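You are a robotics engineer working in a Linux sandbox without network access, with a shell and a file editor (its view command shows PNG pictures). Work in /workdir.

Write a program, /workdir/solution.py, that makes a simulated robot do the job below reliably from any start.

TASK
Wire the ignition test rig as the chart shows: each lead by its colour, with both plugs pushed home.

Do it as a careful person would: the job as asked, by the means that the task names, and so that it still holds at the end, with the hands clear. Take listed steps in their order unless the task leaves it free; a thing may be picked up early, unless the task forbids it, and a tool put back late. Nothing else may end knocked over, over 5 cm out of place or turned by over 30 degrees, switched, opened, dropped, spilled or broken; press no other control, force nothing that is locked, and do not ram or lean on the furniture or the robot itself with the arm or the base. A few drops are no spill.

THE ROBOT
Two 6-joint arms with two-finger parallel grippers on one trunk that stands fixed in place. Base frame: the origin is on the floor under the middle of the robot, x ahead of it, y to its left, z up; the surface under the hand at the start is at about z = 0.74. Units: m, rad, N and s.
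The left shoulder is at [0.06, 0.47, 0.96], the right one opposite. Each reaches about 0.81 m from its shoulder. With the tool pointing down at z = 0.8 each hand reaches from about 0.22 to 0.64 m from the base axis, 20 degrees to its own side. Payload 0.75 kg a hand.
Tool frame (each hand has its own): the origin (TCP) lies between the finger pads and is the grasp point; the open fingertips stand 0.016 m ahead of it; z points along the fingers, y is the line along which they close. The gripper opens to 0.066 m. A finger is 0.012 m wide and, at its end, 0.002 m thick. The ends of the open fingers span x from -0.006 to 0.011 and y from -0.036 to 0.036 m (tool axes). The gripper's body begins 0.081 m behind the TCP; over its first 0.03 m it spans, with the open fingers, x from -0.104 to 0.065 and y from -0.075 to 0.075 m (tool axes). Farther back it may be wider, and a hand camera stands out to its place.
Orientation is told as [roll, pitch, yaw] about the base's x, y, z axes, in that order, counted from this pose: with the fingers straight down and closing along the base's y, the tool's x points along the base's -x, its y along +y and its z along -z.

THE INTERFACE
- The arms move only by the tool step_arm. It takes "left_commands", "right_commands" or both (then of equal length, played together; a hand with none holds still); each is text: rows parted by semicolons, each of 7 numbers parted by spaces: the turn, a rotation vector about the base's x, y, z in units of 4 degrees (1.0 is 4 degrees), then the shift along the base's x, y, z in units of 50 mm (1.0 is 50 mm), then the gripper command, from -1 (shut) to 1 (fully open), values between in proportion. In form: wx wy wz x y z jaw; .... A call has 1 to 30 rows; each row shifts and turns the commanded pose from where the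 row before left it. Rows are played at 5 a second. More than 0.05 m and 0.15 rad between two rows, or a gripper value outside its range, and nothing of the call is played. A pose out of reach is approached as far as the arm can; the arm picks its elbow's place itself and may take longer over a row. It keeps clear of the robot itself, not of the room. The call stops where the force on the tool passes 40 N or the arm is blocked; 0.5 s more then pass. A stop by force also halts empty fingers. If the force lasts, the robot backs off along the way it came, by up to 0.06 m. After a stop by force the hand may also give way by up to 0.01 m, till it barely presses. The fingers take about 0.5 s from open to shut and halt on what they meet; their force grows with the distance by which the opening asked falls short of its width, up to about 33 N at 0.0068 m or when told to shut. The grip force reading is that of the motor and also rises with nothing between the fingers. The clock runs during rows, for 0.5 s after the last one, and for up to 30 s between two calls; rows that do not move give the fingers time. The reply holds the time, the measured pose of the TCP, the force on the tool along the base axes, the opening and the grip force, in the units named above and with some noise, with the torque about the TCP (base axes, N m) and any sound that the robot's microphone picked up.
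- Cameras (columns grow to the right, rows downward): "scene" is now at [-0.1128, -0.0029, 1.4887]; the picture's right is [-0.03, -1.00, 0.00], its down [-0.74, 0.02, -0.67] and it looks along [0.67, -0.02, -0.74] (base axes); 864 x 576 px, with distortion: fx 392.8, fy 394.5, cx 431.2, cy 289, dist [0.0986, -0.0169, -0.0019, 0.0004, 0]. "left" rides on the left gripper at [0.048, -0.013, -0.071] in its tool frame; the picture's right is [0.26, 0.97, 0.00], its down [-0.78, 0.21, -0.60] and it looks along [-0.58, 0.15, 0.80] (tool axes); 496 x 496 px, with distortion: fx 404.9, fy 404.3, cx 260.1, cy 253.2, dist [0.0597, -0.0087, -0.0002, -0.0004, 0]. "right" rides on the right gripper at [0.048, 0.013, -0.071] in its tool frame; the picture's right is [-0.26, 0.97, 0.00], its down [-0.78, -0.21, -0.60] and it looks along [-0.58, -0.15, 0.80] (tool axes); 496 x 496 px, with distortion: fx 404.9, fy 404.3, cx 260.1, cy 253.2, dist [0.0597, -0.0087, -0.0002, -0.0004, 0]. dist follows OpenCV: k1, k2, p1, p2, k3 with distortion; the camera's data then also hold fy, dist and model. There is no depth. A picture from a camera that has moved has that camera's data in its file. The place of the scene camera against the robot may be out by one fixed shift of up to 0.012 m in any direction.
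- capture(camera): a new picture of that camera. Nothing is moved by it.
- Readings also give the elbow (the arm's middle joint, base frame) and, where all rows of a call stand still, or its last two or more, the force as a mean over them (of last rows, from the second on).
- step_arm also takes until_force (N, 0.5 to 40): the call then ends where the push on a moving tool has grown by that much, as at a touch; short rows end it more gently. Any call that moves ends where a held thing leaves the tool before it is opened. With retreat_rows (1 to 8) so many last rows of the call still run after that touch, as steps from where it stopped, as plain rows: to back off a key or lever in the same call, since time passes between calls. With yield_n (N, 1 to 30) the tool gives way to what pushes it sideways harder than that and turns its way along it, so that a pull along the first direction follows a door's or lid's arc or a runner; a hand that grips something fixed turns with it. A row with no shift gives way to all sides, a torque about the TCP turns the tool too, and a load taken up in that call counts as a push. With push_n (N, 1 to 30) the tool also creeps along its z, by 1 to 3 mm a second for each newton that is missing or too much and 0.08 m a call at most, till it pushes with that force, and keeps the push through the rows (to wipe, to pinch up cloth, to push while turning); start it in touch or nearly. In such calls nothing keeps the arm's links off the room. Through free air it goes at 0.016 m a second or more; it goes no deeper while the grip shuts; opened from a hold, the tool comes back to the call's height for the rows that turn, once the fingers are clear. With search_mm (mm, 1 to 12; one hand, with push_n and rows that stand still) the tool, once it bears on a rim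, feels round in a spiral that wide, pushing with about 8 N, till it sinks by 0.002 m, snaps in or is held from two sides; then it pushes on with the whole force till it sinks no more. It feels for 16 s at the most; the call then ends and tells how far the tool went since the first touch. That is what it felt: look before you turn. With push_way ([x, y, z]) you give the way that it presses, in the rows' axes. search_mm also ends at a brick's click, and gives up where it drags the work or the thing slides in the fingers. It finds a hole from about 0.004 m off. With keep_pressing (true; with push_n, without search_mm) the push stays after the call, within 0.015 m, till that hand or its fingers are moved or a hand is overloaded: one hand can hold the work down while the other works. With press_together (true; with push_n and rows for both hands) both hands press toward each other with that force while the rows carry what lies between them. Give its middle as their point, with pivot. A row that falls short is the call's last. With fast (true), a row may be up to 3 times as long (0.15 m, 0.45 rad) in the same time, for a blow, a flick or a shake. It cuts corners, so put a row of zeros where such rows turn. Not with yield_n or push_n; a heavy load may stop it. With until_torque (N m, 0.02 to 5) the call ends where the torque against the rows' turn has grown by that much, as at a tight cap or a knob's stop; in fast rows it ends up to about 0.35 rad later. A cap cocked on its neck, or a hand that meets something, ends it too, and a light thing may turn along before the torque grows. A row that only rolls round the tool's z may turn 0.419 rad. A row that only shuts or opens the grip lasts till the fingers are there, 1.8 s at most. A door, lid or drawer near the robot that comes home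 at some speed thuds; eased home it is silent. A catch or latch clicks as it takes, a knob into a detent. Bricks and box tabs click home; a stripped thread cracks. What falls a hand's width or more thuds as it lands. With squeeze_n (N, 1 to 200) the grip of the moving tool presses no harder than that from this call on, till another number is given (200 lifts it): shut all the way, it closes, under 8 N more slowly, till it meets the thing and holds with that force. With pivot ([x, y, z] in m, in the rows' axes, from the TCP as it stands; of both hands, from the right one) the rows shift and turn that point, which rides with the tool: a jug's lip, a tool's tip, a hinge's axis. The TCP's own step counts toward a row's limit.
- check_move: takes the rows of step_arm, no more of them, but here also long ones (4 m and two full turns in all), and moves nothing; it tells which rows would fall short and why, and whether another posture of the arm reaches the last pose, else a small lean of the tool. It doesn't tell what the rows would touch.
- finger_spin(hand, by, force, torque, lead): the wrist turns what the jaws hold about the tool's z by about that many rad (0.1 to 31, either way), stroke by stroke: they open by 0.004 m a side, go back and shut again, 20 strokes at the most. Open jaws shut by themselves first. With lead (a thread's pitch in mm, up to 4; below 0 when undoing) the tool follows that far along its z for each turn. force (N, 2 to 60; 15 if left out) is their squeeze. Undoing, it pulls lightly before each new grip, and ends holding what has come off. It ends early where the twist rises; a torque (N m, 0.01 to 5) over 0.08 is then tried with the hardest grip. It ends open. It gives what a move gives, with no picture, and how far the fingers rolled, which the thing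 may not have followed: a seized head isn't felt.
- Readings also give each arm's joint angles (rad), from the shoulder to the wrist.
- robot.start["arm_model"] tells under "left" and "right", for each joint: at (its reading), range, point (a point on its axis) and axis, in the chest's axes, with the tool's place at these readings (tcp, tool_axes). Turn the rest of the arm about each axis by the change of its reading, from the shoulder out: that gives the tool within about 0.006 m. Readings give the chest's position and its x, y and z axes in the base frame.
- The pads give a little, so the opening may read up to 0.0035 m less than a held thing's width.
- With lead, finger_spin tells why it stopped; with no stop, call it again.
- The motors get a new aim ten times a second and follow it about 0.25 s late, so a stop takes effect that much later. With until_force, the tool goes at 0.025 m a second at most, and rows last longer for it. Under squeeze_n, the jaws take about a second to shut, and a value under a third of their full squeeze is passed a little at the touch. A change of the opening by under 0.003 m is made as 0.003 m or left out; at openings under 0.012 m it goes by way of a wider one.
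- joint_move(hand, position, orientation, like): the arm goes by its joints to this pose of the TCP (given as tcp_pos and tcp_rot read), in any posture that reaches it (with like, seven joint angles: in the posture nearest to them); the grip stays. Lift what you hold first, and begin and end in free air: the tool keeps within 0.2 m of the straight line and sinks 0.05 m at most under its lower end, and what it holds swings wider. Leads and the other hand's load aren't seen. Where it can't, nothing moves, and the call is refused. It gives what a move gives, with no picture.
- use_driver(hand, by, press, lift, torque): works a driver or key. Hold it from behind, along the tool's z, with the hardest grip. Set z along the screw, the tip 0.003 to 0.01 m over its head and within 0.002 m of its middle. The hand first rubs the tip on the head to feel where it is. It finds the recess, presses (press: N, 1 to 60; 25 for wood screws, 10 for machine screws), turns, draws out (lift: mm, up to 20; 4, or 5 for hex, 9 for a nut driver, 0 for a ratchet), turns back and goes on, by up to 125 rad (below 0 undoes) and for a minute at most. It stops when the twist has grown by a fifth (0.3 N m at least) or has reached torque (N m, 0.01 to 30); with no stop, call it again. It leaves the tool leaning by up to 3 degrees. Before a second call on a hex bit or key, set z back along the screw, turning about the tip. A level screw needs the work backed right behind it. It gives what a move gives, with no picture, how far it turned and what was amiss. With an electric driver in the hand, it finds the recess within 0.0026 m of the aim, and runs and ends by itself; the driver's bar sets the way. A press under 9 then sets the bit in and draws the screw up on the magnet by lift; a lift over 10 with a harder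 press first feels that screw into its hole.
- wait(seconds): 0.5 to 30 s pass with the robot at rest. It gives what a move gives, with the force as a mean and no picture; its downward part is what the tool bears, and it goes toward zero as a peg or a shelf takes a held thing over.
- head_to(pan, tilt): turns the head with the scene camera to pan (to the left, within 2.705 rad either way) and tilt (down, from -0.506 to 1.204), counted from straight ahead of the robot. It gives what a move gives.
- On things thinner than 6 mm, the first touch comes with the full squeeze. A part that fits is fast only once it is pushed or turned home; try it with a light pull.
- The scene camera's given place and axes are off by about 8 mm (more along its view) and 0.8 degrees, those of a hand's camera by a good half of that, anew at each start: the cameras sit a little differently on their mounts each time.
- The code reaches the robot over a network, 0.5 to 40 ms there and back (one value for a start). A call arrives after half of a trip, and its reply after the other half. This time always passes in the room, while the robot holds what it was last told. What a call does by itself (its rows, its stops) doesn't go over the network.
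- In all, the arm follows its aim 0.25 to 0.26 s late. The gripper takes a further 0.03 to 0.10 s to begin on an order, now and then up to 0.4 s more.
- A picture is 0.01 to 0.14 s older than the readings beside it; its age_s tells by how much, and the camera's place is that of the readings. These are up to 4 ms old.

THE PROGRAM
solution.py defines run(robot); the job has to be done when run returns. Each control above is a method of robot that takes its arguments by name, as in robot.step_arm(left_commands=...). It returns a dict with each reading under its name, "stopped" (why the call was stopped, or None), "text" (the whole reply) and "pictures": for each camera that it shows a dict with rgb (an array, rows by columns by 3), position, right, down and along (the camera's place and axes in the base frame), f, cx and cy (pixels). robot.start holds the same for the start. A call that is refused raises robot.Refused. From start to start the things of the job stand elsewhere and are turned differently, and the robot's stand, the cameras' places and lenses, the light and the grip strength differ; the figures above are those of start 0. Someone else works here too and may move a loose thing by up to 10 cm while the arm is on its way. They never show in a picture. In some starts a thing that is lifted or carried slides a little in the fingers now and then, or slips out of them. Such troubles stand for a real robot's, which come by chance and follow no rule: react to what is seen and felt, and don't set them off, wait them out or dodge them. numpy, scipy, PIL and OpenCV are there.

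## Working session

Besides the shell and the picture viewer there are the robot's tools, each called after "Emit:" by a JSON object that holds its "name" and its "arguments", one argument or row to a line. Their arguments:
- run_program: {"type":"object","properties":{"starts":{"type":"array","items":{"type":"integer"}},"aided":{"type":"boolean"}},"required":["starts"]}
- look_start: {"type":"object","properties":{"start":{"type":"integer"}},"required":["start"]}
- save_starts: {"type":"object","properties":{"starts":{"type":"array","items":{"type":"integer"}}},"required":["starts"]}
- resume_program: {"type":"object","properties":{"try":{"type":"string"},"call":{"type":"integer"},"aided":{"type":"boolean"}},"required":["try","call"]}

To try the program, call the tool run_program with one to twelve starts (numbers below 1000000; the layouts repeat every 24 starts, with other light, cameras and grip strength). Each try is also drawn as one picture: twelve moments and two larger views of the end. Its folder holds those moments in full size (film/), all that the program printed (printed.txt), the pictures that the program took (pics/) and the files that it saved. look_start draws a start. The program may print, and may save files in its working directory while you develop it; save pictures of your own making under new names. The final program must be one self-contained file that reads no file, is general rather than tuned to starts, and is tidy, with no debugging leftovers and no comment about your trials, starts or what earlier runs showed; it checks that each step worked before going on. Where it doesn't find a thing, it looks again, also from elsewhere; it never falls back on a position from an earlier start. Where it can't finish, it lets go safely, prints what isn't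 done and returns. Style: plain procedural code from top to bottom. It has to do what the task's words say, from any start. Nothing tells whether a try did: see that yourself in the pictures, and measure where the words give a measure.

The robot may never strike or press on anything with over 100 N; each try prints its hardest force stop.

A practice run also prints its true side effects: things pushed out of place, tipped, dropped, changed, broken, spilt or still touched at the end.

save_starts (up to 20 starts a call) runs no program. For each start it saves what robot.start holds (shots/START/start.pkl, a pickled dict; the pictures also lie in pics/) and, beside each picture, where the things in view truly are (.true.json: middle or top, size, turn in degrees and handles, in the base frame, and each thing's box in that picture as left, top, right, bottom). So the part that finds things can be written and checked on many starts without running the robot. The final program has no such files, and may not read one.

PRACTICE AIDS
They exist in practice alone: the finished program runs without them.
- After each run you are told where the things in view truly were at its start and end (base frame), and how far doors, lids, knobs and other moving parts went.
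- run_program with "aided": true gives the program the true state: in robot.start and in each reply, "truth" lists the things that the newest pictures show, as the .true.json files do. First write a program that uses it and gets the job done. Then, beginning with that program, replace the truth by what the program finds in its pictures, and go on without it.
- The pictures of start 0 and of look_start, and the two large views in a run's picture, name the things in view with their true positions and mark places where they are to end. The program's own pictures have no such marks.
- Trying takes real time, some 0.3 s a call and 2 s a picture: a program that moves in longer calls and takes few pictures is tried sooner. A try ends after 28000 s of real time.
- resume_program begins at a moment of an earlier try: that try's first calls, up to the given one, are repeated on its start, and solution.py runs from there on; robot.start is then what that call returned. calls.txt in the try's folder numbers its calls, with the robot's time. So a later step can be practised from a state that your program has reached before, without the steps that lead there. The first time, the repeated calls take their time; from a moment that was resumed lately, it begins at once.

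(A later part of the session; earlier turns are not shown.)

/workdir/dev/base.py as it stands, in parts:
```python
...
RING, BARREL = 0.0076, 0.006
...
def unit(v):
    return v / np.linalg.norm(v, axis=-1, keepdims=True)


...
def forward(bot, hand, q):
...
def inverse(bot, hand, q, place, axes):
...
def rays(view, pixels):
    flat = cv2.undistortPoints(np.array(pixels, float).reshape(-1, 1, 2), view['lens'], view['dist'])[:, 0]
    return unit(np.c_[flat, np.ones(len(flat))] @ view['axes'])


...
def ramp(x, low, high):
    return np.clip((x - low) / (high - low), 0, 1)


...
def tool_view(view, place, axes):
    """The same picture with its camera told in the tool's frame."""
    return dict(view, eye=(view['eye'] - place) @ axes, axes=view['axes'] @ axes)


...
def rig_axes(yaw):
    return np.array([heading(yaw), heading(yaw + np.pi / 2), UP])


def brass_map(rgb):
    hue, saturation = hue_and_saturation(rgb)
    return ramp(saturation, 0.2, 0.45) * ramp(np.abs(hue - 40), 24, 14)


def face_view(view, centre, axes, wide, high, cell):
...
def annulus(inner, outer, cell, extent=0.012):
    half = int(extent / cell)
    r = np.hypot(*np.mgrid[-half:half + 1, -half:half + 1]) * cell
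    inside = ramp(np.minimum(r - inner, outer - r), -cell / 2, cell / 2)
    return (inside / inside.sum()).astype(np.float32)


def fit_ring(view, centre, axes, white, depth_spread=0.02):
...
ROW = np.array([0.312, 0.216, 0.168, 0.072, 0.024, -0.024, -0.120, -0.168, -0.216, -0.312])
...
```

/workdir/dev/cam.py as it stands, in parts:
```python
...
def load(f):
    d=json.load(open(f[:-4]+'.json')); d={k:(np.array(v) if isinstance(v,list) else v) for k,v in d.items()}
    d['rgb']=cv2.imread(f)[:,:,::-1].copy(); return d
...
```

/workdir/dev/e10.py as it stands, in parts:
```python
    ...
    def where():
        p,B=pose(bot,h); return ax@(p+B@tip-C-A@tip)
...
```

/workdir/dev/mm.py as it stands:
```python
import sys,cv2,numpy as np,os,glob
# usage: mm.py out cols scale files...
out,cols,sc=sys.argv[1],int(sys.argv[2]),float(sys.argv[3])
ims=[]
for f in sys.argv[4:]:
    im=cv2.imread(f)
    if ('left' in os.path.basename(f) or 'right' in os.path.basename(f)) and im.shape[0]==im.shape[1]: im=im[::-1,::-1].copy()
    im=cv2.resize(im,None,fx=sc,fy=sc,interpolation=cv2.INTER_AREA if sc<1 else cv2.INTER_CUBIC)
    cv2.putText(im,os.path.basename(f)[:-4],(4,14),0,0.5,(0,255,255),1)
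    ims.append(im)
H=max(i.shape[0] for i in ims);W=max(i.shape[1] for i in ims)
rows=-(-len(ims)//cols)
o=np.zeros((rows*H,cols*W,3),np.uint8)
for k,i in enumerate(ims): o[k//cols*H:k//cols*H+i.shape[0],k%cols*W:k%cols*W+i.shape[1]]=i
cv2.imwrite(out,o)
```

Emit:
{"name": "run_program", "arguments": {
  "starts": [0,9,12,21]
}}

```text
start 0: the program ran to its end; ended at 56 s after 58 calls; force stops 0; side effects: none; picture: runs/019_start0/film.png
truly, at the start (base frame, m): green test lead middle [0.317, 0.142, 0.743]; green bullet plug middle [0.39, 0.201, 0.746], turned -74.0 degrees; green bullet plug middle [0.409, 0.133, 0.746], turned -74.0 degrees; yellow test lead middle [0.284, 0.265, 0.743]; yellow bullet plug middle [0.36, 0.32, 0.746], turned -76.0 degrees; yellow bullet plug middle [0.376, 0.252, 0.746], turned -76.0 degrees; red test lead middle [0.319, -0.268, 0.743]; red bullet plug middle [0.4, -0.205, 0.746], turned -72.0 degrees; red bullet plug middle [0.422, -0.272, 0.746], turned -72.0 degrees; blue test lead middle [0.35, 0.032, 0.743]; blue bullet plug middle [0.424, 0.089, 0.746], turned -74.0 degrees; blue bullet plug middle [0.443, 0.021, 0.746], turned -74.0 degrees; black test lead middle [0.299, -0.087, 0.743]; black bullet plug middle [0.382, -0.046, 0.746], turned -86.0 degrees; black bullet plug middle [0.387, -0.116, 0.746], turned -86.0 degrees
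truly, at the end (base frame, m): green test lead middle [0.317, 0.142, 0.743]; green bullet plug middle [0.39, 0.201, 0.746], turned -74.0 degrees; green bullet plug middle [0.409, 0.133, 0.746], turned -74.0 degrees; yellow test lead middle [0.284, 0.265, 0.743]; yellow bullet plug middle [0.36, 0.32, 0.746], turned -76.0 degrees; yellow bullet plug middle [0.376, 0.252, 0.746], turned -76.0 degrees; red test lead middle [0.319, -0.268, 0.743]; red bullet plug middle [0.4, -0.205, 0.746], turned -72.0 degrees; red bullet plug middle [0.422, -0.272, 0.746], turned -72.0 degrees; blue test lead middle [0.35, 0.032, 0.743]; blue bullet plug middle [0.424, 0.089, 0.746], turned -74.0 degrees; blue bullet plug middle [0.443, 0.021, 0.746], turned -74.0 degrees; black test lead middle [0.299, -0.087, 0.743]; black bullet plug middle [0.382, -0.046, 0.746], turned -86.0 degrees; black bullet plug middle [0.387, -0.116, 0.746], turned -86.0 degrees
0.9064695 [0.522 0.01  0.766] -0.0019999999999997797 1.01
left [-0.0058 -0.0027  0.0045] 0.8809523809523809
right [ 0.0073  0.0002 -0.0053] 0.9880952380952381

start 9: the program ran to its end; ended at 58 s after 58 calls; force stops 0; side effects: none; picture: runs/019_start9/film.png
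truly, at the start (base frame, m): green test lead middle [0.403, 0.233, 0.744]; green bullet plug middle [0.491, 0.267, 0.746], turned -89.0 degrees; green bullet plug middle [0.488, 0.201, 0.746], turned -89.0 degrees; yellow test lead middle [0.424, 0.264, 0.743]; yellow bullet plug middle [0.504, 0.307, 0.746], turned -86.0 degrees; yellow bullet plug middle [0.516, 0.235, 0.746], turned -90.0 degrees; red test lead middle [0.305, -0.25, 0.743]; red bullet plug middle [0.39, -0.192, 0.746], turned -76.0 degrees; red bullet plug middle [0.407, -0.26, 0.746], turned -76.0 degrees; blue test lead middle [0.377, 0.101, 0.743]; blue bullet plug middle [0.467, 0.125, 0.746], turned -97.0 degrees; blue bullet plug middle [0.459, 0.056, 0.746], turned -97.0 degrees; black test lead middle [0.326, -0.014, 0.743]; black bullet plug middle [0.419, -0.002, 0.746], turned -105.0 degrees; black bullet plug middle [0.401, -0.07, 0.746], turned -105.0 degrees
truly, at the end (base frame, m): green test lead middle [0.403, 0.233, 0.744]; green bullet plug middle [0.491, 0.267, 0.746], turned -89.0 degrees; green bullet plug middle [0.488, 0.201, 0.746], turned -89.0 degrees; yellow test lead middle [0.424, 0.264, 0.743]; yellow bullet plug middle [0.504, 0.307, 0.746], turned -86.0 degrees; yellow bullet plug middle [0.516, 0.235, 0.746], turned -90.0 degrees; red test lead middle [0.305, -0.25, 0.743]; red bullet plug middle [0.39, -0.192, 0.746], turned -76.0 degrees; red bullet plug middle [0.407, -0.26, 0.746], turned -76.0 degrees; blue test lead middle [0.377, 0.101, 0.743]; blue bullet plug middle [0.467, 0.125, 0.746], turned -97.0 degrees; blue bullet plug middle [0.459, 0.056, 0.746], turned -97.0 degrees; black test lead middle [0.326, -0.014, 0.743]; black bullet plug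 middle [0.419, -0.002, 0.746], turned -105.0 degrees; black bullet plug middle [0.401, -0.07, 0.746], turned -105.0 degrees
0.8546074 [0.584 0.062 0.766] 0.006000000000000227 1.02
left [-0.0029 -0.0006  0.0065] 0.9523809523809523
right [ 0.0011  0.0041 -0.0032] 0.6428571428571429

start 12: the program ran to its end; ended at 58 s after 58 calls; force stops 0; side effects: none; picture: runs/019_start12/film.png
truly, at the start (base frame, m): green test lead middle [0.269, -0.001, 0.743]; green bullet plug middle [0.359, 0.025, 0.746], turned -96.0 degrees; green bullet plug middle [0.352, -0.044, 0.746], turned -96.0 degrees; yellow test lead middle [0.273, 0.204, 0.743]; yellow bullet plug middle [0.355, 0.248, 0.746], turned -84.0 degrees; yellow bullet plug middle [0.362, 0.179, 0.746], turned -84.0 degrees; red test lead middle [0.257, -0.286, 0.743]; red bullet plug middle [0.359, -0.299, 0.746], turned -118.0 degrees; red bullet plug middle [0.327, -0.362, 0.746], turned -118.0 degrees; blue test lead middle [0.302, -0.167, 0.743]; blue bullet plug middle [0.354, -0.087, 0.746], turned -59.0 degrees; blue bullet plug middle [0.406, -0.181, 0.746], turned -81.0 degrees; black test lead middle [0.296, -0.181, 0.744]; black bullet plug middle [0.382, -0.145, 0.746], turned -90.0 degrees; black bullet plug middle [0.382, -0.215, 0.746], turned -90.0 degrees
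truly, at the end (base frame, m): green test lead middle [0.269, -0.001, 0.743]; green bullet plug middle [0.359, 0.025, 0.746], turned -96.0 degrees; green bullet plug middle [0.352, -0.044, 0.746], turned -96.0 degrees; yellow test lead middle [0.273, 0.204, 0.743]; yellow bullet plug middle [0.355, 0.248, 0.746], turned -84.0 degrees; yellow bullet plug middle [0.362, 0.179, 0.746], turned -84.0 degrees; red test lead middle [0.257, -0.286, 0.743]; red bullet plug middle [0.359, -0.299, 0.746], turned -118.0 degrees; red bullet plug middle [0.327, -0.362, 0.746], turned -118.0 degrees; blue test lead middle [0.302, -0.167, 0.743]; blue bullet plug middle [0.354, -0.087, 0.746], turned -59.0 degrees; blue bullet plug middle [0.406, -0.181, 0.746], turned -81.0 degrees; black test lead middle [0.296, -0.181, 0.744]; black bullet plug middle [0.382, -0.145, 0.746], turned -90.0 degrees; black bullet plug middle [0.382, -0.215, 0.746], turned -90.0 degrees
0.8687397 [ 0.452 -0.034  0.766] -0.009999999999999787 1.0
left [ 0.0082 -0.0032 -0.0091] 0.8095238095238095
right [ 0.0018 -0.0032 -0.0008] 0.9523809523809523

start 21: the program ran to its end; ended at 58 s after 58 calls; force stops 0; side effects: none; picture: runs/019_start21/film.png
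truly, at the start (base frame, m): green test lead middle [0.356, 0.26, 0.743]; green bullet plug middle [0.449, 0.261, 0.746], turned -111.0 degrees; green bullet plug middle [0.424, 0.196, 0.746], turned -111.0 degrees; yellow test lead middle [0.334, 0.405, 0.743]; yellow bullet plug middle [0.409, 0.461, 0.746], turned -76.0 degrees; yellow bullet plug middle [0.427, 0.393, 0.746], turned -76.0 degrees; red test lead middle [0.357, -0.132, 0.743]; red bullet plug middle [0.452, -0.095, 0.746], turned -89.0 degrees; red bullet plug middle [0.454, -0.165, 0.746], turned -89.0 degrees; blue test lead middle [0.354, 0.074, 0.743]; blue bullet plug middle [0.424, 0.133, 0.746], turned -69.0 degrees; blue bullet plug middle [0.449, 0.068, 0.746], turned -69.0 degrees; black test lead middle [0.258, -0.003, 0.743]; black bullet plug middle [0.345, 0.03, 0.746], turned -91.0 degrees; black bullet plug middle [0.344, -0.039, 0.746], turned -91.0 degrees
truly, at the end (base frame, m): green test lead middle [0.356, 0.26, 0.743]; green bullet plug middle [0.449, 0.261, 0.746], turned -111.0 degrees; green bullet plug middle [0.424, 0.196, 0.746], turned -111.0 degrees; yellow test lead middle [0.334, 0.405, 0.743]; yellow bullet plug middle [0.409, 0.461, 0.746], turned -76.0 degrees; yellow bullet plug middle [0.427, 0.393, 0.746], turned -76.0 degrees; red test lead middle [0.357, -0.132, 0.743]; red bullet plug middle [0.452, -0.095, 0.746], turned -89.0 degrees; red bullet plug middle [0.454, -0.165, 0.746], turned -89.0 degrees; blue test lead middle [0.354, 0.074, 0.743]; blue bullet plug middle [0.424, 0.133, 0.746], turned -69.0 degrees; blue bullet plug middle [0.449, 0.068, 0.746], turned -69.0 degrees; black test lead middle [0.258, -0.003, 0.743]; black bullet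 plug middle [0.345, 0.03, 0.746], turned -91.0 degrees; black bullet plug middle [0.344, -0.039, 0.746], turned -91.0 degrees
0.9249808 [0.522 0.128 0.766] -0.0019999999999997797 1.01
left [ 0.002   0.004  -0.0011] 0.7619047619047619
right [ 0.0074  0.0004 -0.001 ] 0.8214285714285714
```

```bash
cd /workdir && python3 dev/mm.py dev/a.png 6 0.5 $(ls runs/019_start9/pics/*left.png runs/019_start9/pics/*right.png | grep -v /000 | sort)
```

```text
(no output)
```

View /workdir/dev/a.png

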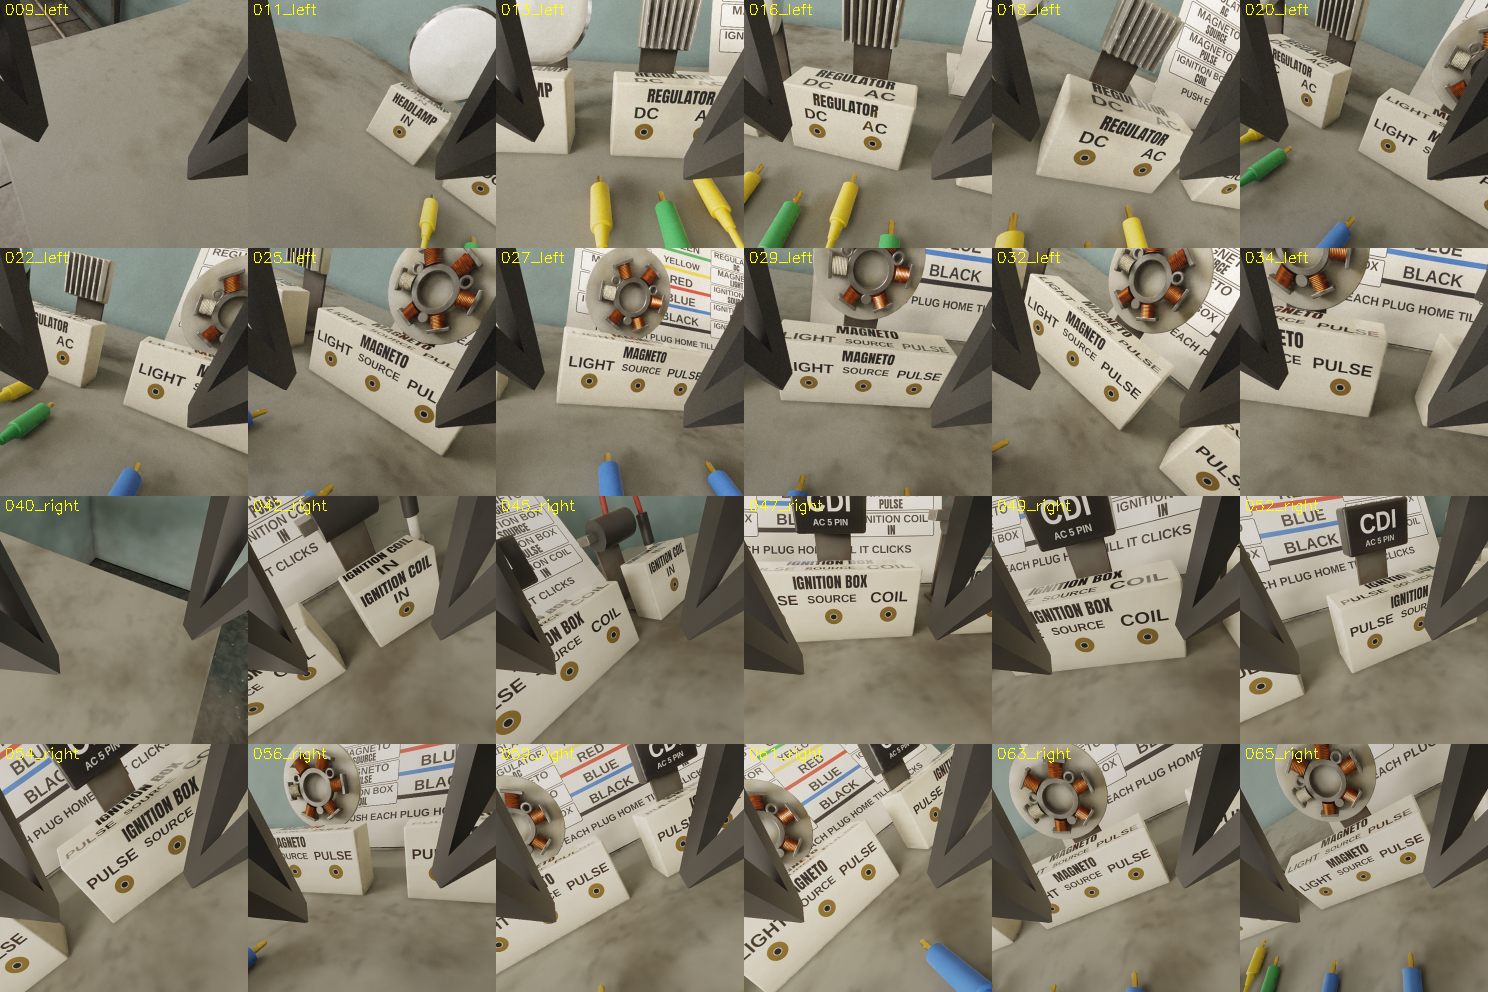

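```bash
cd /workdir && cat >> dev/base.py <<'EOF'


def find_rings(view, middle, axes, wide, high):
    cell = 0.001
    grid, rgb, white = face_view(view, middle, axes, wide + 0.012, high + 0.012, cell)
    brass = brass_map(rgb).astype(np.float32)
    outer = annulus(RING + 0.0015, RING + 0.004, cell)
    score = cv2.filter2D(brass, -1, annulus(0.0035, RING - 0.0008, cell) - outer)
    score *= ramp(cv2.filter2D(rgb.min(-1).astype(np.float32), -1, outer), 0.3, 0.55)
    rings = []
    for place in grid[(score > 0.3) & (score == ndimage.maximum_filter(score, 21))]:
        centre, quality = fit_ring(view, place, axes, white)
        if quality > 0.7:
            rings.append(centre)
    return rings
EOF
cat > dev/t13.py <<'EOF'
import sys,pickle,time,json,glob; sys.path.insert(0,'/workdir/dev')
from base import *
from util import *
for s in (0,9,12,21):
    log,c,model,sv=pickle.load(open(f'/workdir/runs/019_start{s}/log.pkl','rb'))
    out=[]
    for h,v,(p,A),q,slack,tg in log:
        v=dict(v,rgb=v['rgb'].astype(np.float32))
        m=v['eye']+v['axes'][2]*(c[0]-v['eye'][0])/v['axes'][2][0]; m[2]=c[2]
        R=find_rings(v,m,rig_axes(0),0.16,0.04)
        S=c+np.outer(ROW,[0,1,0])
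        idx=[int(np.argmin(np.linalg.norm(S-r,axis=1))) for r in R]
        print(s,h,[(i,np.round((r-S[i])*1000).astype(int).tolist()) for i,r in zip(idx,R)])
        out.append((h,tool_view(dict(v,rgb=None),p,A),p,A,q,slack,[(i,(r-p)@A) for i,r in zip(idx,R)]))
    pickle.dump((out,c,model),open(f'/workdir/dev/cal{s}.pkl','wb'))
EOF
python3 dev/t13.py
```

```text
0 left [(1, [1, 22, -6])]
0 left []
0 left [(2, [1, 6, 0])]
0 left [(2, [-22, 21, -7])]
0 left [(3, [-10, 28, -9]), (3, [0, -20, -9])]
0 left []
0 left [(3, [-3, 30, -9]), (3, [7, -19, -9]), (4, [17, -21, -9])]
0 left [(4, [-14, 14, -5]), (5, [-5, 12, -8])]
0 left [(5, [-12, 17, -7])]
0 left [(5, [-12, 15, -6])]
0 left []
0 right [(9, [-19, 2, -3]), (8, [-10, 2, 3])]
0 right [(8, [-9, -2, 2]), (7, [-3, -1, 4])]
0 right [(8, [-14, -3, -1]), (7, [-8, -1, -1])]
0 right [(8, [-19, -1, 0]), (7, [-13, -1, 2])]
0 right [(6, [-16, 1, 0]), (5, [-3, 2, 4])]
0 right [(7, [-24, 0, 0]), (6, [-18, -1, 1])]
0 right [(5, [-8, -1, 2]), (4, [-2, 2, 5])]
0 right [(5, [-14, -2, 1])]
0 right [(5, [-19, 0, -1]), (4, [-13, -1, 3]), (3, [-9, 0, 7])]
0 right [(5, [-25, 1, -1]), (4, [-18, -1, 2]), (3, [-11, -1, 4])]
0 right [(5, [-19, -7, -3]), (4, [-16, -6, 0]), (3, [-9, -6, 1])]
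9 left [(0, [-26, -10, -11]), (1, [-25, -11, -9])]
9 left [(1, [-20, 1, -5])]
9 left [(1, [-26, 3, 0]), (2, [-23, 3, -2])]
9 left [(1, [-30, -10, -3]), (2, [-30, -10, -3])]
9 left [(2, [-25, 6, -1]), (3, [-20, 4, -4])]
9 left [(3, [-14, 3, 0]), (2, [-19, 6, 2])]
9 left [(3, [-22, 3, 1]), (4, [-20, 3, 0]), (5, [-17, 3, -1])]
9 left [(5, [-13, -2, -9]), (4, [-15, 0, -7]), (3, [-18, 1, -6])]
9 left [(5, [-19, 2, -9]), (4, [-22, 3, -6]), (3, [-25, 3, -3])]
9 left [(3, [-26, 2, -1]), (4, [-24, 2, -2]), (5, [-21, 2, -4]), (6, [-16, 3, -7])]
9 left [(5, [-21, 2, -3])]
9 right [(8, [-25, 0, -1]), (9, [-20, -3, -1])]
9 right [(6, [-28, 3, 1]), (7, [-24, 2, 0]), (8, [-21, 1, 0]), (9, [-16, -4, 0])]
9 right [(7, [-24, 3, 0]), (8, [-22, 2, 1])]
9 right [(7, [-25, 0, 0]), (8, [-23, 0, 0])]
9 right [(5, [-26, -1, 0]), (6, [-21, 0, 0]), (7, [-20, -2, 1])]
9 right [(5, [-29, -1, 1]), (6, [-25, 1, 1]), (7, [-22, 0, 1])]
9 right [(4, [-28, 2, -1]), (5, [-28, 1, 1])]
9 right [(5, [-25, 2, 1])]
9 right [(3, [-28, 2, 1]), (4, [-26, 1, 2]), (5, [-23, 0, 2]), (6, [-18, -1, 3])]
9 right [(4, [-26, -1, 0]), (5, [-23, -1, 0])]
9 right [(3, [-24, 0, -2]), (4, [-23, -1, 0]), (5, [-21, -2, 0])]
12 left [(1, [20, -9, -9]), (0, [33, -8, 2])]
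12 left [(1, [24, -2, -6]), (0, [41, 4, 2])]
12 left []
12 left [(3, [24, -7, -10]), (2, [39, -1, 0]), (1, [46, 2, 6]), (0, [63, 14, 16])]
12 left [(3, [35, -14, 9]), (2, [49, -6, 20]), (1, [56, -2, 26])]
12 left [(3, [34, -5, 4]), (2, [48, 5, 15]), (1, [56, 11, 20])]
12 left [(5, [22, -16, -5]), (4, [27, -15, 0]), (3, [33, -15, 6])]
12 left [(5, [12, -4, -15]), (4, [19, -4, -11]), (3, [25, -3, -6])]
12 left [(5, [33, -4, -4]), (4, [37, -2, 3]), (3, [44, 2, 8]), (2, [56, 14, 20]), (1, [64, 23, 25])]
12 left [(5, [23, -4, -5]), (4, [30, -3, 0])]
12 left [(5, [18, -5, -13]), (4, [26, -4, -9])]
12 right [(8, [6, -13, -4]), (7, [5, -12, -4]), (9, [9, -16, -4])]
12 right [(8, [6, -10, -3]), (7, [5, -10, -3])]
12 right [(8, [11, -10, 1]), (7, [10, -9, 1]), (6, [10, -9, 2])]
12 right [(8, [8, -11, -4]), (7, [7, -11, -3]), (6, [5, -10, -2])]
12 right [(7, [11, -12, 0]), (6, [10, -11, 0])]
12 right [(7, [11, -12, -3]), (6, [10, -11, -2])]
12 right [(4, [8, -12, -2]), (3, [7, -11, -2]), (5, [8, -13, -1])]
12 right [(5, [10, -15, -2]), (4, [9, -14, -3])]
12 right [(4, [3, -9, -3]), (5, [7, -10, -4])]
12 right [(3, [9, -14, -3]), (4, [10, -15, -3]), (5, [11, -15, -2])]
12 right [(2, [4, -8, -3]), (3, [7, -11, -3]), (4, [10, -12, -5]), (5, [13, -14, -5])]
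21 left [(0, [-9, -16, -2])]
21 left [(1, [-7, -20, -2])]
21 left [(1, [-4, -15, -2]), (2, [1, -19, -3])]
21 left [(1, [-12, -17, -5]), (2, [-9, -18, -3])]
21 left [(2, [-16, -16, -8]), (3, [-10, -20, -4])]
21 left [(2, [-17, -17, -8]), (3, [-12, -21, -3])]
21 left [(3, [-11, -20, -4]), (4, [-8, -22, -2])]
21 left [(3, [-9, -20, -3]), (4, [-6, -22, -1]), (5, [-2, -25, 0])]
21 left [(3, [-16, -22, -5]), (4, [-13, -22, -3]), (5, [-10, -23, -1])]
21 left [(4, [-14, -22, -3]), (5, [-12, -23, -1])]
21 left [(4, [-14, -21, -3]), (5, [-11, -22, -1])]
21 right [(9, [-1, -11, 2])]
21 right [(7, [-15, 6, 6]), (8, [-9, 3, 3]), (9, [3, -9, -3])]
21 right [(8, [-7, 3, 6]), (7, [-11, 5, 8])]
21 right [(8, [-9, -3, 5]), (7, [-11, -1, 6])]
21 right [(7, [-12, -2, 6]), (6, [-15, 1, 7])]
21 right [(7, [-5, -5, 3]), (6, [-8, -1, 5]), (5, [-15, 2, 9])]
21 right [(5, [-23, 6, 14])]
21 right [(5, [-20, 6, 11])]
21 right [(5, [-11, 0, 10]), (4, [-13, 2, 11])]
21 right [(5, [-4, -6, 4]), (4, [-4, -2, 5]), (3, [-3, 2, 4])]
21 right [(5, [-11, -7, 8]), (4, [-13, -5, 9]), (3, [-13, -2, 10])]
```

```bash
cd /workdir && cat > dev/t14.py <<'EOF'
import sys,pickle,time,json,glob; sys.path.insert(0,'/workdir/dev')
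from base import *
from util import *
np.set_printoptions(precision=2)
def solve(s,extra):
    out,c,model=pickle.load(open(f'/workdir/dev/cal{s}.pkl','rb'))
    bot={'model':model,'reading':{'chest position':[0,0,0.96]}}
    obs=[]
    for h,v,p,A,q,slack,R in out:
        if s==0 and h=='left' and len(R)>1 and R[0][0]==R[1][0]: R=[(3+k,r) for k,(i,r) in enumerate(R)]
        if R: obs.append((h,v,inverse(bot,h,q,p,A),slack,R,p,A))
    # x: rig(3) z, ringscale, gap in, gap out, per arm: offsets6, camrot3, backlash6, camshift3
    sd=np.r_[0.015,0.015,0.02,0.002,0.05,0.02,0.02,np.tile(np.r_[[0.05]*6,[0.01 if 'c' in extra else 1e-6]*3,[0.01 if 'b' in extra else 1e-6]*6,[0.003 if 't' in extra else 1e-7]*3],2)]
    def res(x,split=False):
        x=x*sd; r=[]
        gaps=np.array([0,.096,.048,.096,.048,.048,.096,.048,.048,.096]); gaps=gaps*np.where(gaps>.05,1+x[6],1+x[5]); row=0.312-np.cumsum(gaps); row-=(row[0]+row[-1])/2
        S=c+[x[0],x[1],x[3]]+np.outer(row,rig_axes(x[2])[1])
        for h,v,q,slack,R,p0,A0 in obs:
            a=x[7:25] if h=='left' else x[25:]
            p,A,J=forward(bot,h,q+a[:6]-a[9:15]*np.sign(slack))
            C=Rotation.from_rotvec(a[6:9]).as_matrix()
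            for i,m in R:
                d=C@(m-v['eye']); e=(S[i]-p)@A-v['eye']-a[15:18]; n=np.linalg.norm(d)
                r.append(np.r_[(v['axes'][:2]@(unit(e)-unit(d)))*n/0.001,(np.linalg.norm(e)/(n*(1+x[4]))-1)/0.01])
        return np.array(r) if split else np.r_[np.ravel(r),x/sd]
    f=least_squares(res,np.zeros(len(sd)),loss='soft_l1')
    x=f.x*sd; r=res(f.x,True)
    print(s,extra,'rms',r.std(0),'rig',(c[:2]+x[:2])*1000,x[2]*57.3,x[3]*1000,'scales%',x[4:7]*100)
    for a in (x[7:25],x[25:]): print('     off deg',a[:6]*57.3,'cam',a[6:9]*57.3,'bl',a[9:15]*57.3,'t',a[15:]*1000)
    return r,obs
if __name__=='__main__':
  for s in (0,9,12,21):
    for e in ('','c','cbt'): solve(s,e)
EOF
python3 dev/t14.py
```

```text
0  rms [0.89 0.66 1.42] rig [509.07   6.25] -0.3403689527672194 -0.6484711568249679 scales% [-0.29  0.45 -0.69]
     off deg [ 2.07 -0.12  0.49 -4.48 -1.86 -2.92] cam [ 0. -0.  0.] bl [ 0. -0.  0.  0. -0. -0.] t [-0. -0.  0.]
     off deg [-0.64 -0.22  0.53  1.01  0.24 -7.49] cam [-0.  0.  0.] bl [-0. -0. -0.  0.  0. -0.] t [-0. -0.  0.]
0 c rms [0.85 0.73 1.27] rig [509.35   6.28] -0.3713672632193892 -0.5470224146143366 scales% [-0.63  0.23 -0.63]
     off deg [ 1.96  0.2   0.42 -4.39 -1.84 -3.01] cam [ 0.35 -0.87  0.12] bl [-0. -0.  0.  0. -0. -0.] t [-0. -0.  0.]
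     off deg [-0.7  -0.1   0.43  1.01  0.27 -7.58] cam [-0.22 -0.14  0.1 ] bl [-0. -0. -0.  0.  0. -0.] t [-0. -0.  0.]
0 cbt rms [0.57 0.54 1.15] rig [509.03   8.44] -0.07276897023573128 -2.5976464366742813 scales% [-1.17 -0.05 -0.59]
     off deg [ 1.57  0.52  0.28 -4.21 -1.7  -2.85] cam [ 0.96 -0.52  0.12] bl [-0.02 -0.08 -0.02  0.29 -0.14 -0.18] t [-0.55 -1.43 -1.76]
     off deg [-0.44 -0.45  0.78  1.24  0.15 -7.83] cam [-0.32  0.08 -0.09] bl [-0.06 -0.07 -0.09 -0.02  0.01 -0.02] t [-2.23 -1.08  4.54]
9  rms [0.73 0.44 0.85] rig [564.78  53.45] -0.2666370322130059 0.529423798940316 scales% [-0.86 -0.12  0.17]
     off deg [-0.2  -0.13 -0.05  1.51 -1.99 -3.34] cam [ 0. -0.  0.] bl [-0. -0. -0. -0. -0.  0.] t [-0. -0. -0.]
     off deg [-0.95  0.05 -0.31  0.89  0.59  0.98] cam [ 0. -0.  0.] bl [-0. -0. -0.  0.  0.  0.] t [-0. -0.  0.]
9 c rms [0.73 0.42 0.79] rig [564.3   52.92] -0.2694539967434552 1.3233715459131594 scales% [-1.16 -0.25  0.02]
     off deg [-0.16 -0.13 -0.03  1.52 -1.91 -3.48] cam [ 0.3  -0.28 -0.12] bl [-0. -0.  0.  0. -0.  0.] t [ 0.  0. -0.]
     off deg [-0.93  0.01 -0.29  0.89  0.64  0.95] cam [ 0.09 -0.15  0.06] bl [-0. -0. -0.  0.  0. -0.] t [-0. -0.  0.]
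9 cbt rms [0.53 0.37 0.73] rig [564.22  53.66] -0.23235592343447078 0.9370578843115226 scales% [-1.76 -0.64 -0.34]
     off deg [-0.02 -0.11  0.2   1.31 -1.82 -2.99] cam [ 0.69 -0.27  0.08] bl [-0.11 -0.07 -0.1  -0.07 -0.07  0.17] t [-2.92  1.17  0.16]
     off deg [-0.83  0.13 -0.54  0.91  0.79  1.12] cam [ 0.29 -0.22  0.03] bl [-0.05 -0.02 -0.01 -0.08  0.06 -0.06] t [-0.5   0.06  1.61]
12  rms [1.17 0.63 1.94] rig [469.35 -53.78] -1.2829944278639576 -0.06640306569200431 scales% [-3.45 -1.07  1.16]
     off deg [-0.51  0.1  -0.47  4.12 -4.44  3.57] cam [-0.  0. -0.] bl [-0. -0. -0.  0.  0.  0.] t [ 0.  0. -0.]
     off deg [-1.19  1.01 -0.96 -1.96  0.58  2.57] cam [ 0. -0.  0.] bl [ 0. -0.  0.  0. -0. -0.] t [-0. -0.  0.]
12 c rms [1.07 0.69 1.76] rig [468.65 -53.71] -1.2909469126178177 1.7442732307461226 scales% [-3.75 -1.48  1.2 ]
     off deg [-0.36 -0.01 -0.68  3.89 -4.32  3.48] cam [-0.63  0.25 -0.22] bl [-0. -0. -0.  0.  0.  0.] t [ 0.  0. -0.]
     off deg [-1.05  1.05 -0.9  -2.08  0.51  2.8 ] cam [ 0.05 -0.66 -0.08] bl [ 0.  0.  0. -0. -0. -0.] t [-0.  0.  0.]
12 cbt rms [0.7  0.77 1.65] rig [470.64 -50.35] -0.7145476326545119 1.8646340369857937 scales% [-4.24 -1.72  0.58]
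     off deg [-0.65  0.13 -0.54  4.09 -4.27  3.81] cam [-0.31  0.18 -0.05] bl [-0.14  0.03  0.06 -0.   -0.    0.08] t [-1.03 -0.63 -1.89]
     off deg [-0.84  1.25 -1.38 -2.42  0.48  2.92] cam [0.75 0.03 0.04] bl [ 0.    0.   -0.01 -0.16  0.06 -0.38] t [-3.87  1.32  1.72]
21  rms [0.69 0.54 1.09] rig [500.25 105.41] -0.4318479500698088 -1.2433346252290292 scales% [-3.78  0.03  0.27]
     off deg [ 0.83  0.17  0.27 -1.41  1.01 -2.38] cam [ 0. -0.  0.] bl [ 0.  0. -0. -0.  0. -0.] t [-0.  0. -0.]
     off deg [-1.26 -0.33  0.58  3.62  3.66 -0.71] cam [-0.  0. -0.] bl [-0.  0. -0. -0.  0. -0.] t [0. 0. 0.]
21 c rms [0.6  0.53 1.06] rig [500.52 106.21] -0.36721981333714415 -1.2464817405304116 scales% [-3.98  0.06  0.03]
     off deg [ 0.72  0.27  0.31 -1.36  1.   -2.45] cam [ 0.25 -0.36 -0.12] bl [-0. -0. -0.  0.  0. -0.] t [-0.  0. -0.]
     off deg [-1.32 -0.25  0.42  3.57  3.74 -0.7 ] cam [-0.39  0.19 -0.04] bl [-0.  0.  0.  0.  0. -0.] t [0. 0. 0.]
21 cbt rms [0.51 0.44 1.02] rig [500.76 106.43] -0.39853699096144146 -2.058454155587854 scales% [-4.14  0.16  0.05]
     off deg [ 0.74  0.45  0.24 -1.37  1.01 -2.3 ] cam [ 0.55 -0.27  0.03] bl [-0.02 -0.03 -0.04  0.04 -0.01 -0.07] t [-0.86  1.33 -0.22]
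     off deg [-1.3  -0.22  0.27  3.47  3.83 -0.72] cam [-0.18  0.14 -0.02] bl [-0.03  0.06  0.07  0.04  0.09 -0.16] t [ 0.41 -0.11  1.57]
```

```bash
cd /workdir && cat > dev/t15.py <<'EOF'
import sys,pickle; sys.path.insert(0,'/workdir/dev')
from base import *
from util import *
log,c,model,sv=pickle.load(open('/workdir/runs/019_start9/log.pkl','rb'))
bot={'model':model,'reading':{'chest position':[0,0,0.96]}}
off={'left':np.radians([-0.2,-0.13,-0.05,1.51,-1.99,-3.34]),'right':np.radians([-0.95,0.05,-0.31,0.89,0.59,0.98])}
names=[11,13,16,18,20,22,25,27,29,32,34,42,45,47,49,52,54,56,59,61,63,65]
V={}
for n,(h,v,(p,A),q,slack,tg) in zip(names,log):
    t=tool_view(v,p,A); q=inverse(bot,h,q,p,A); p,A,_=forward(bot,h,q+off[h])
    V[n]=dict(t,eye=p+A@t['eye'],axes=t['axes']@A.T)
def tri(name,obs):
    M=np.zeros((3,3));b=np.zeros(3)
    for n,px in obs:
        d=rays(V[n],[495-2*np.array(px)])[0]; P=np.eye(3)-np.outer(d,d); M+=P; b+=P@V[n]['eye']
    print(name,np.linalg.solve(M,b)-[0.5648,0.0535,0])
tri('hub',[(25,(202,37)),(27,(137,50)),(32,(165,32)),(56,(67,43))])
tri('cdi',[(47,(88,26)),(49,(93,28)),(52,(140,43))])
tri('fins',[(13,(172,48)),(16,(126,44)),(22,(87,50))])
tri('block top front right',[(16,(173,85)),(22,(97,77)),(20,(104,66))])
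tri('lamp',[(11,(204,55)),(13,(35,-2))])
# side view of the film
EOF
python3 dev/t15.py; ls runs/018_start0/film; python3 - <<'EOF'
import cv2
im=cv2.imread('/workdir/runs/018_start0/film.png'); print(im.shape)
h=im.shape[0]; cv2.imwrite('/workdir/dev/a.png',im[int(h*0.55):])
EOF
```

```text
hub [0.0749 0.0181 0.8482]
cdi [ 0.0745 -0.1728  0.8365]
fins [0.0708 0.1899 0.8231]
block top front right [0.0234 0.1468 0.8089]
lamp [0.0685 0.3164 0.8564]
00_50s.png
01_50s.png
02_55s.png
03_55s.png
04_55s.png
05_61s.png
06_61s.png
07_66s.png
08_66s.png
09_66s.png
10_71s.png
11_71s.png
(1000, 1280, 3)
```

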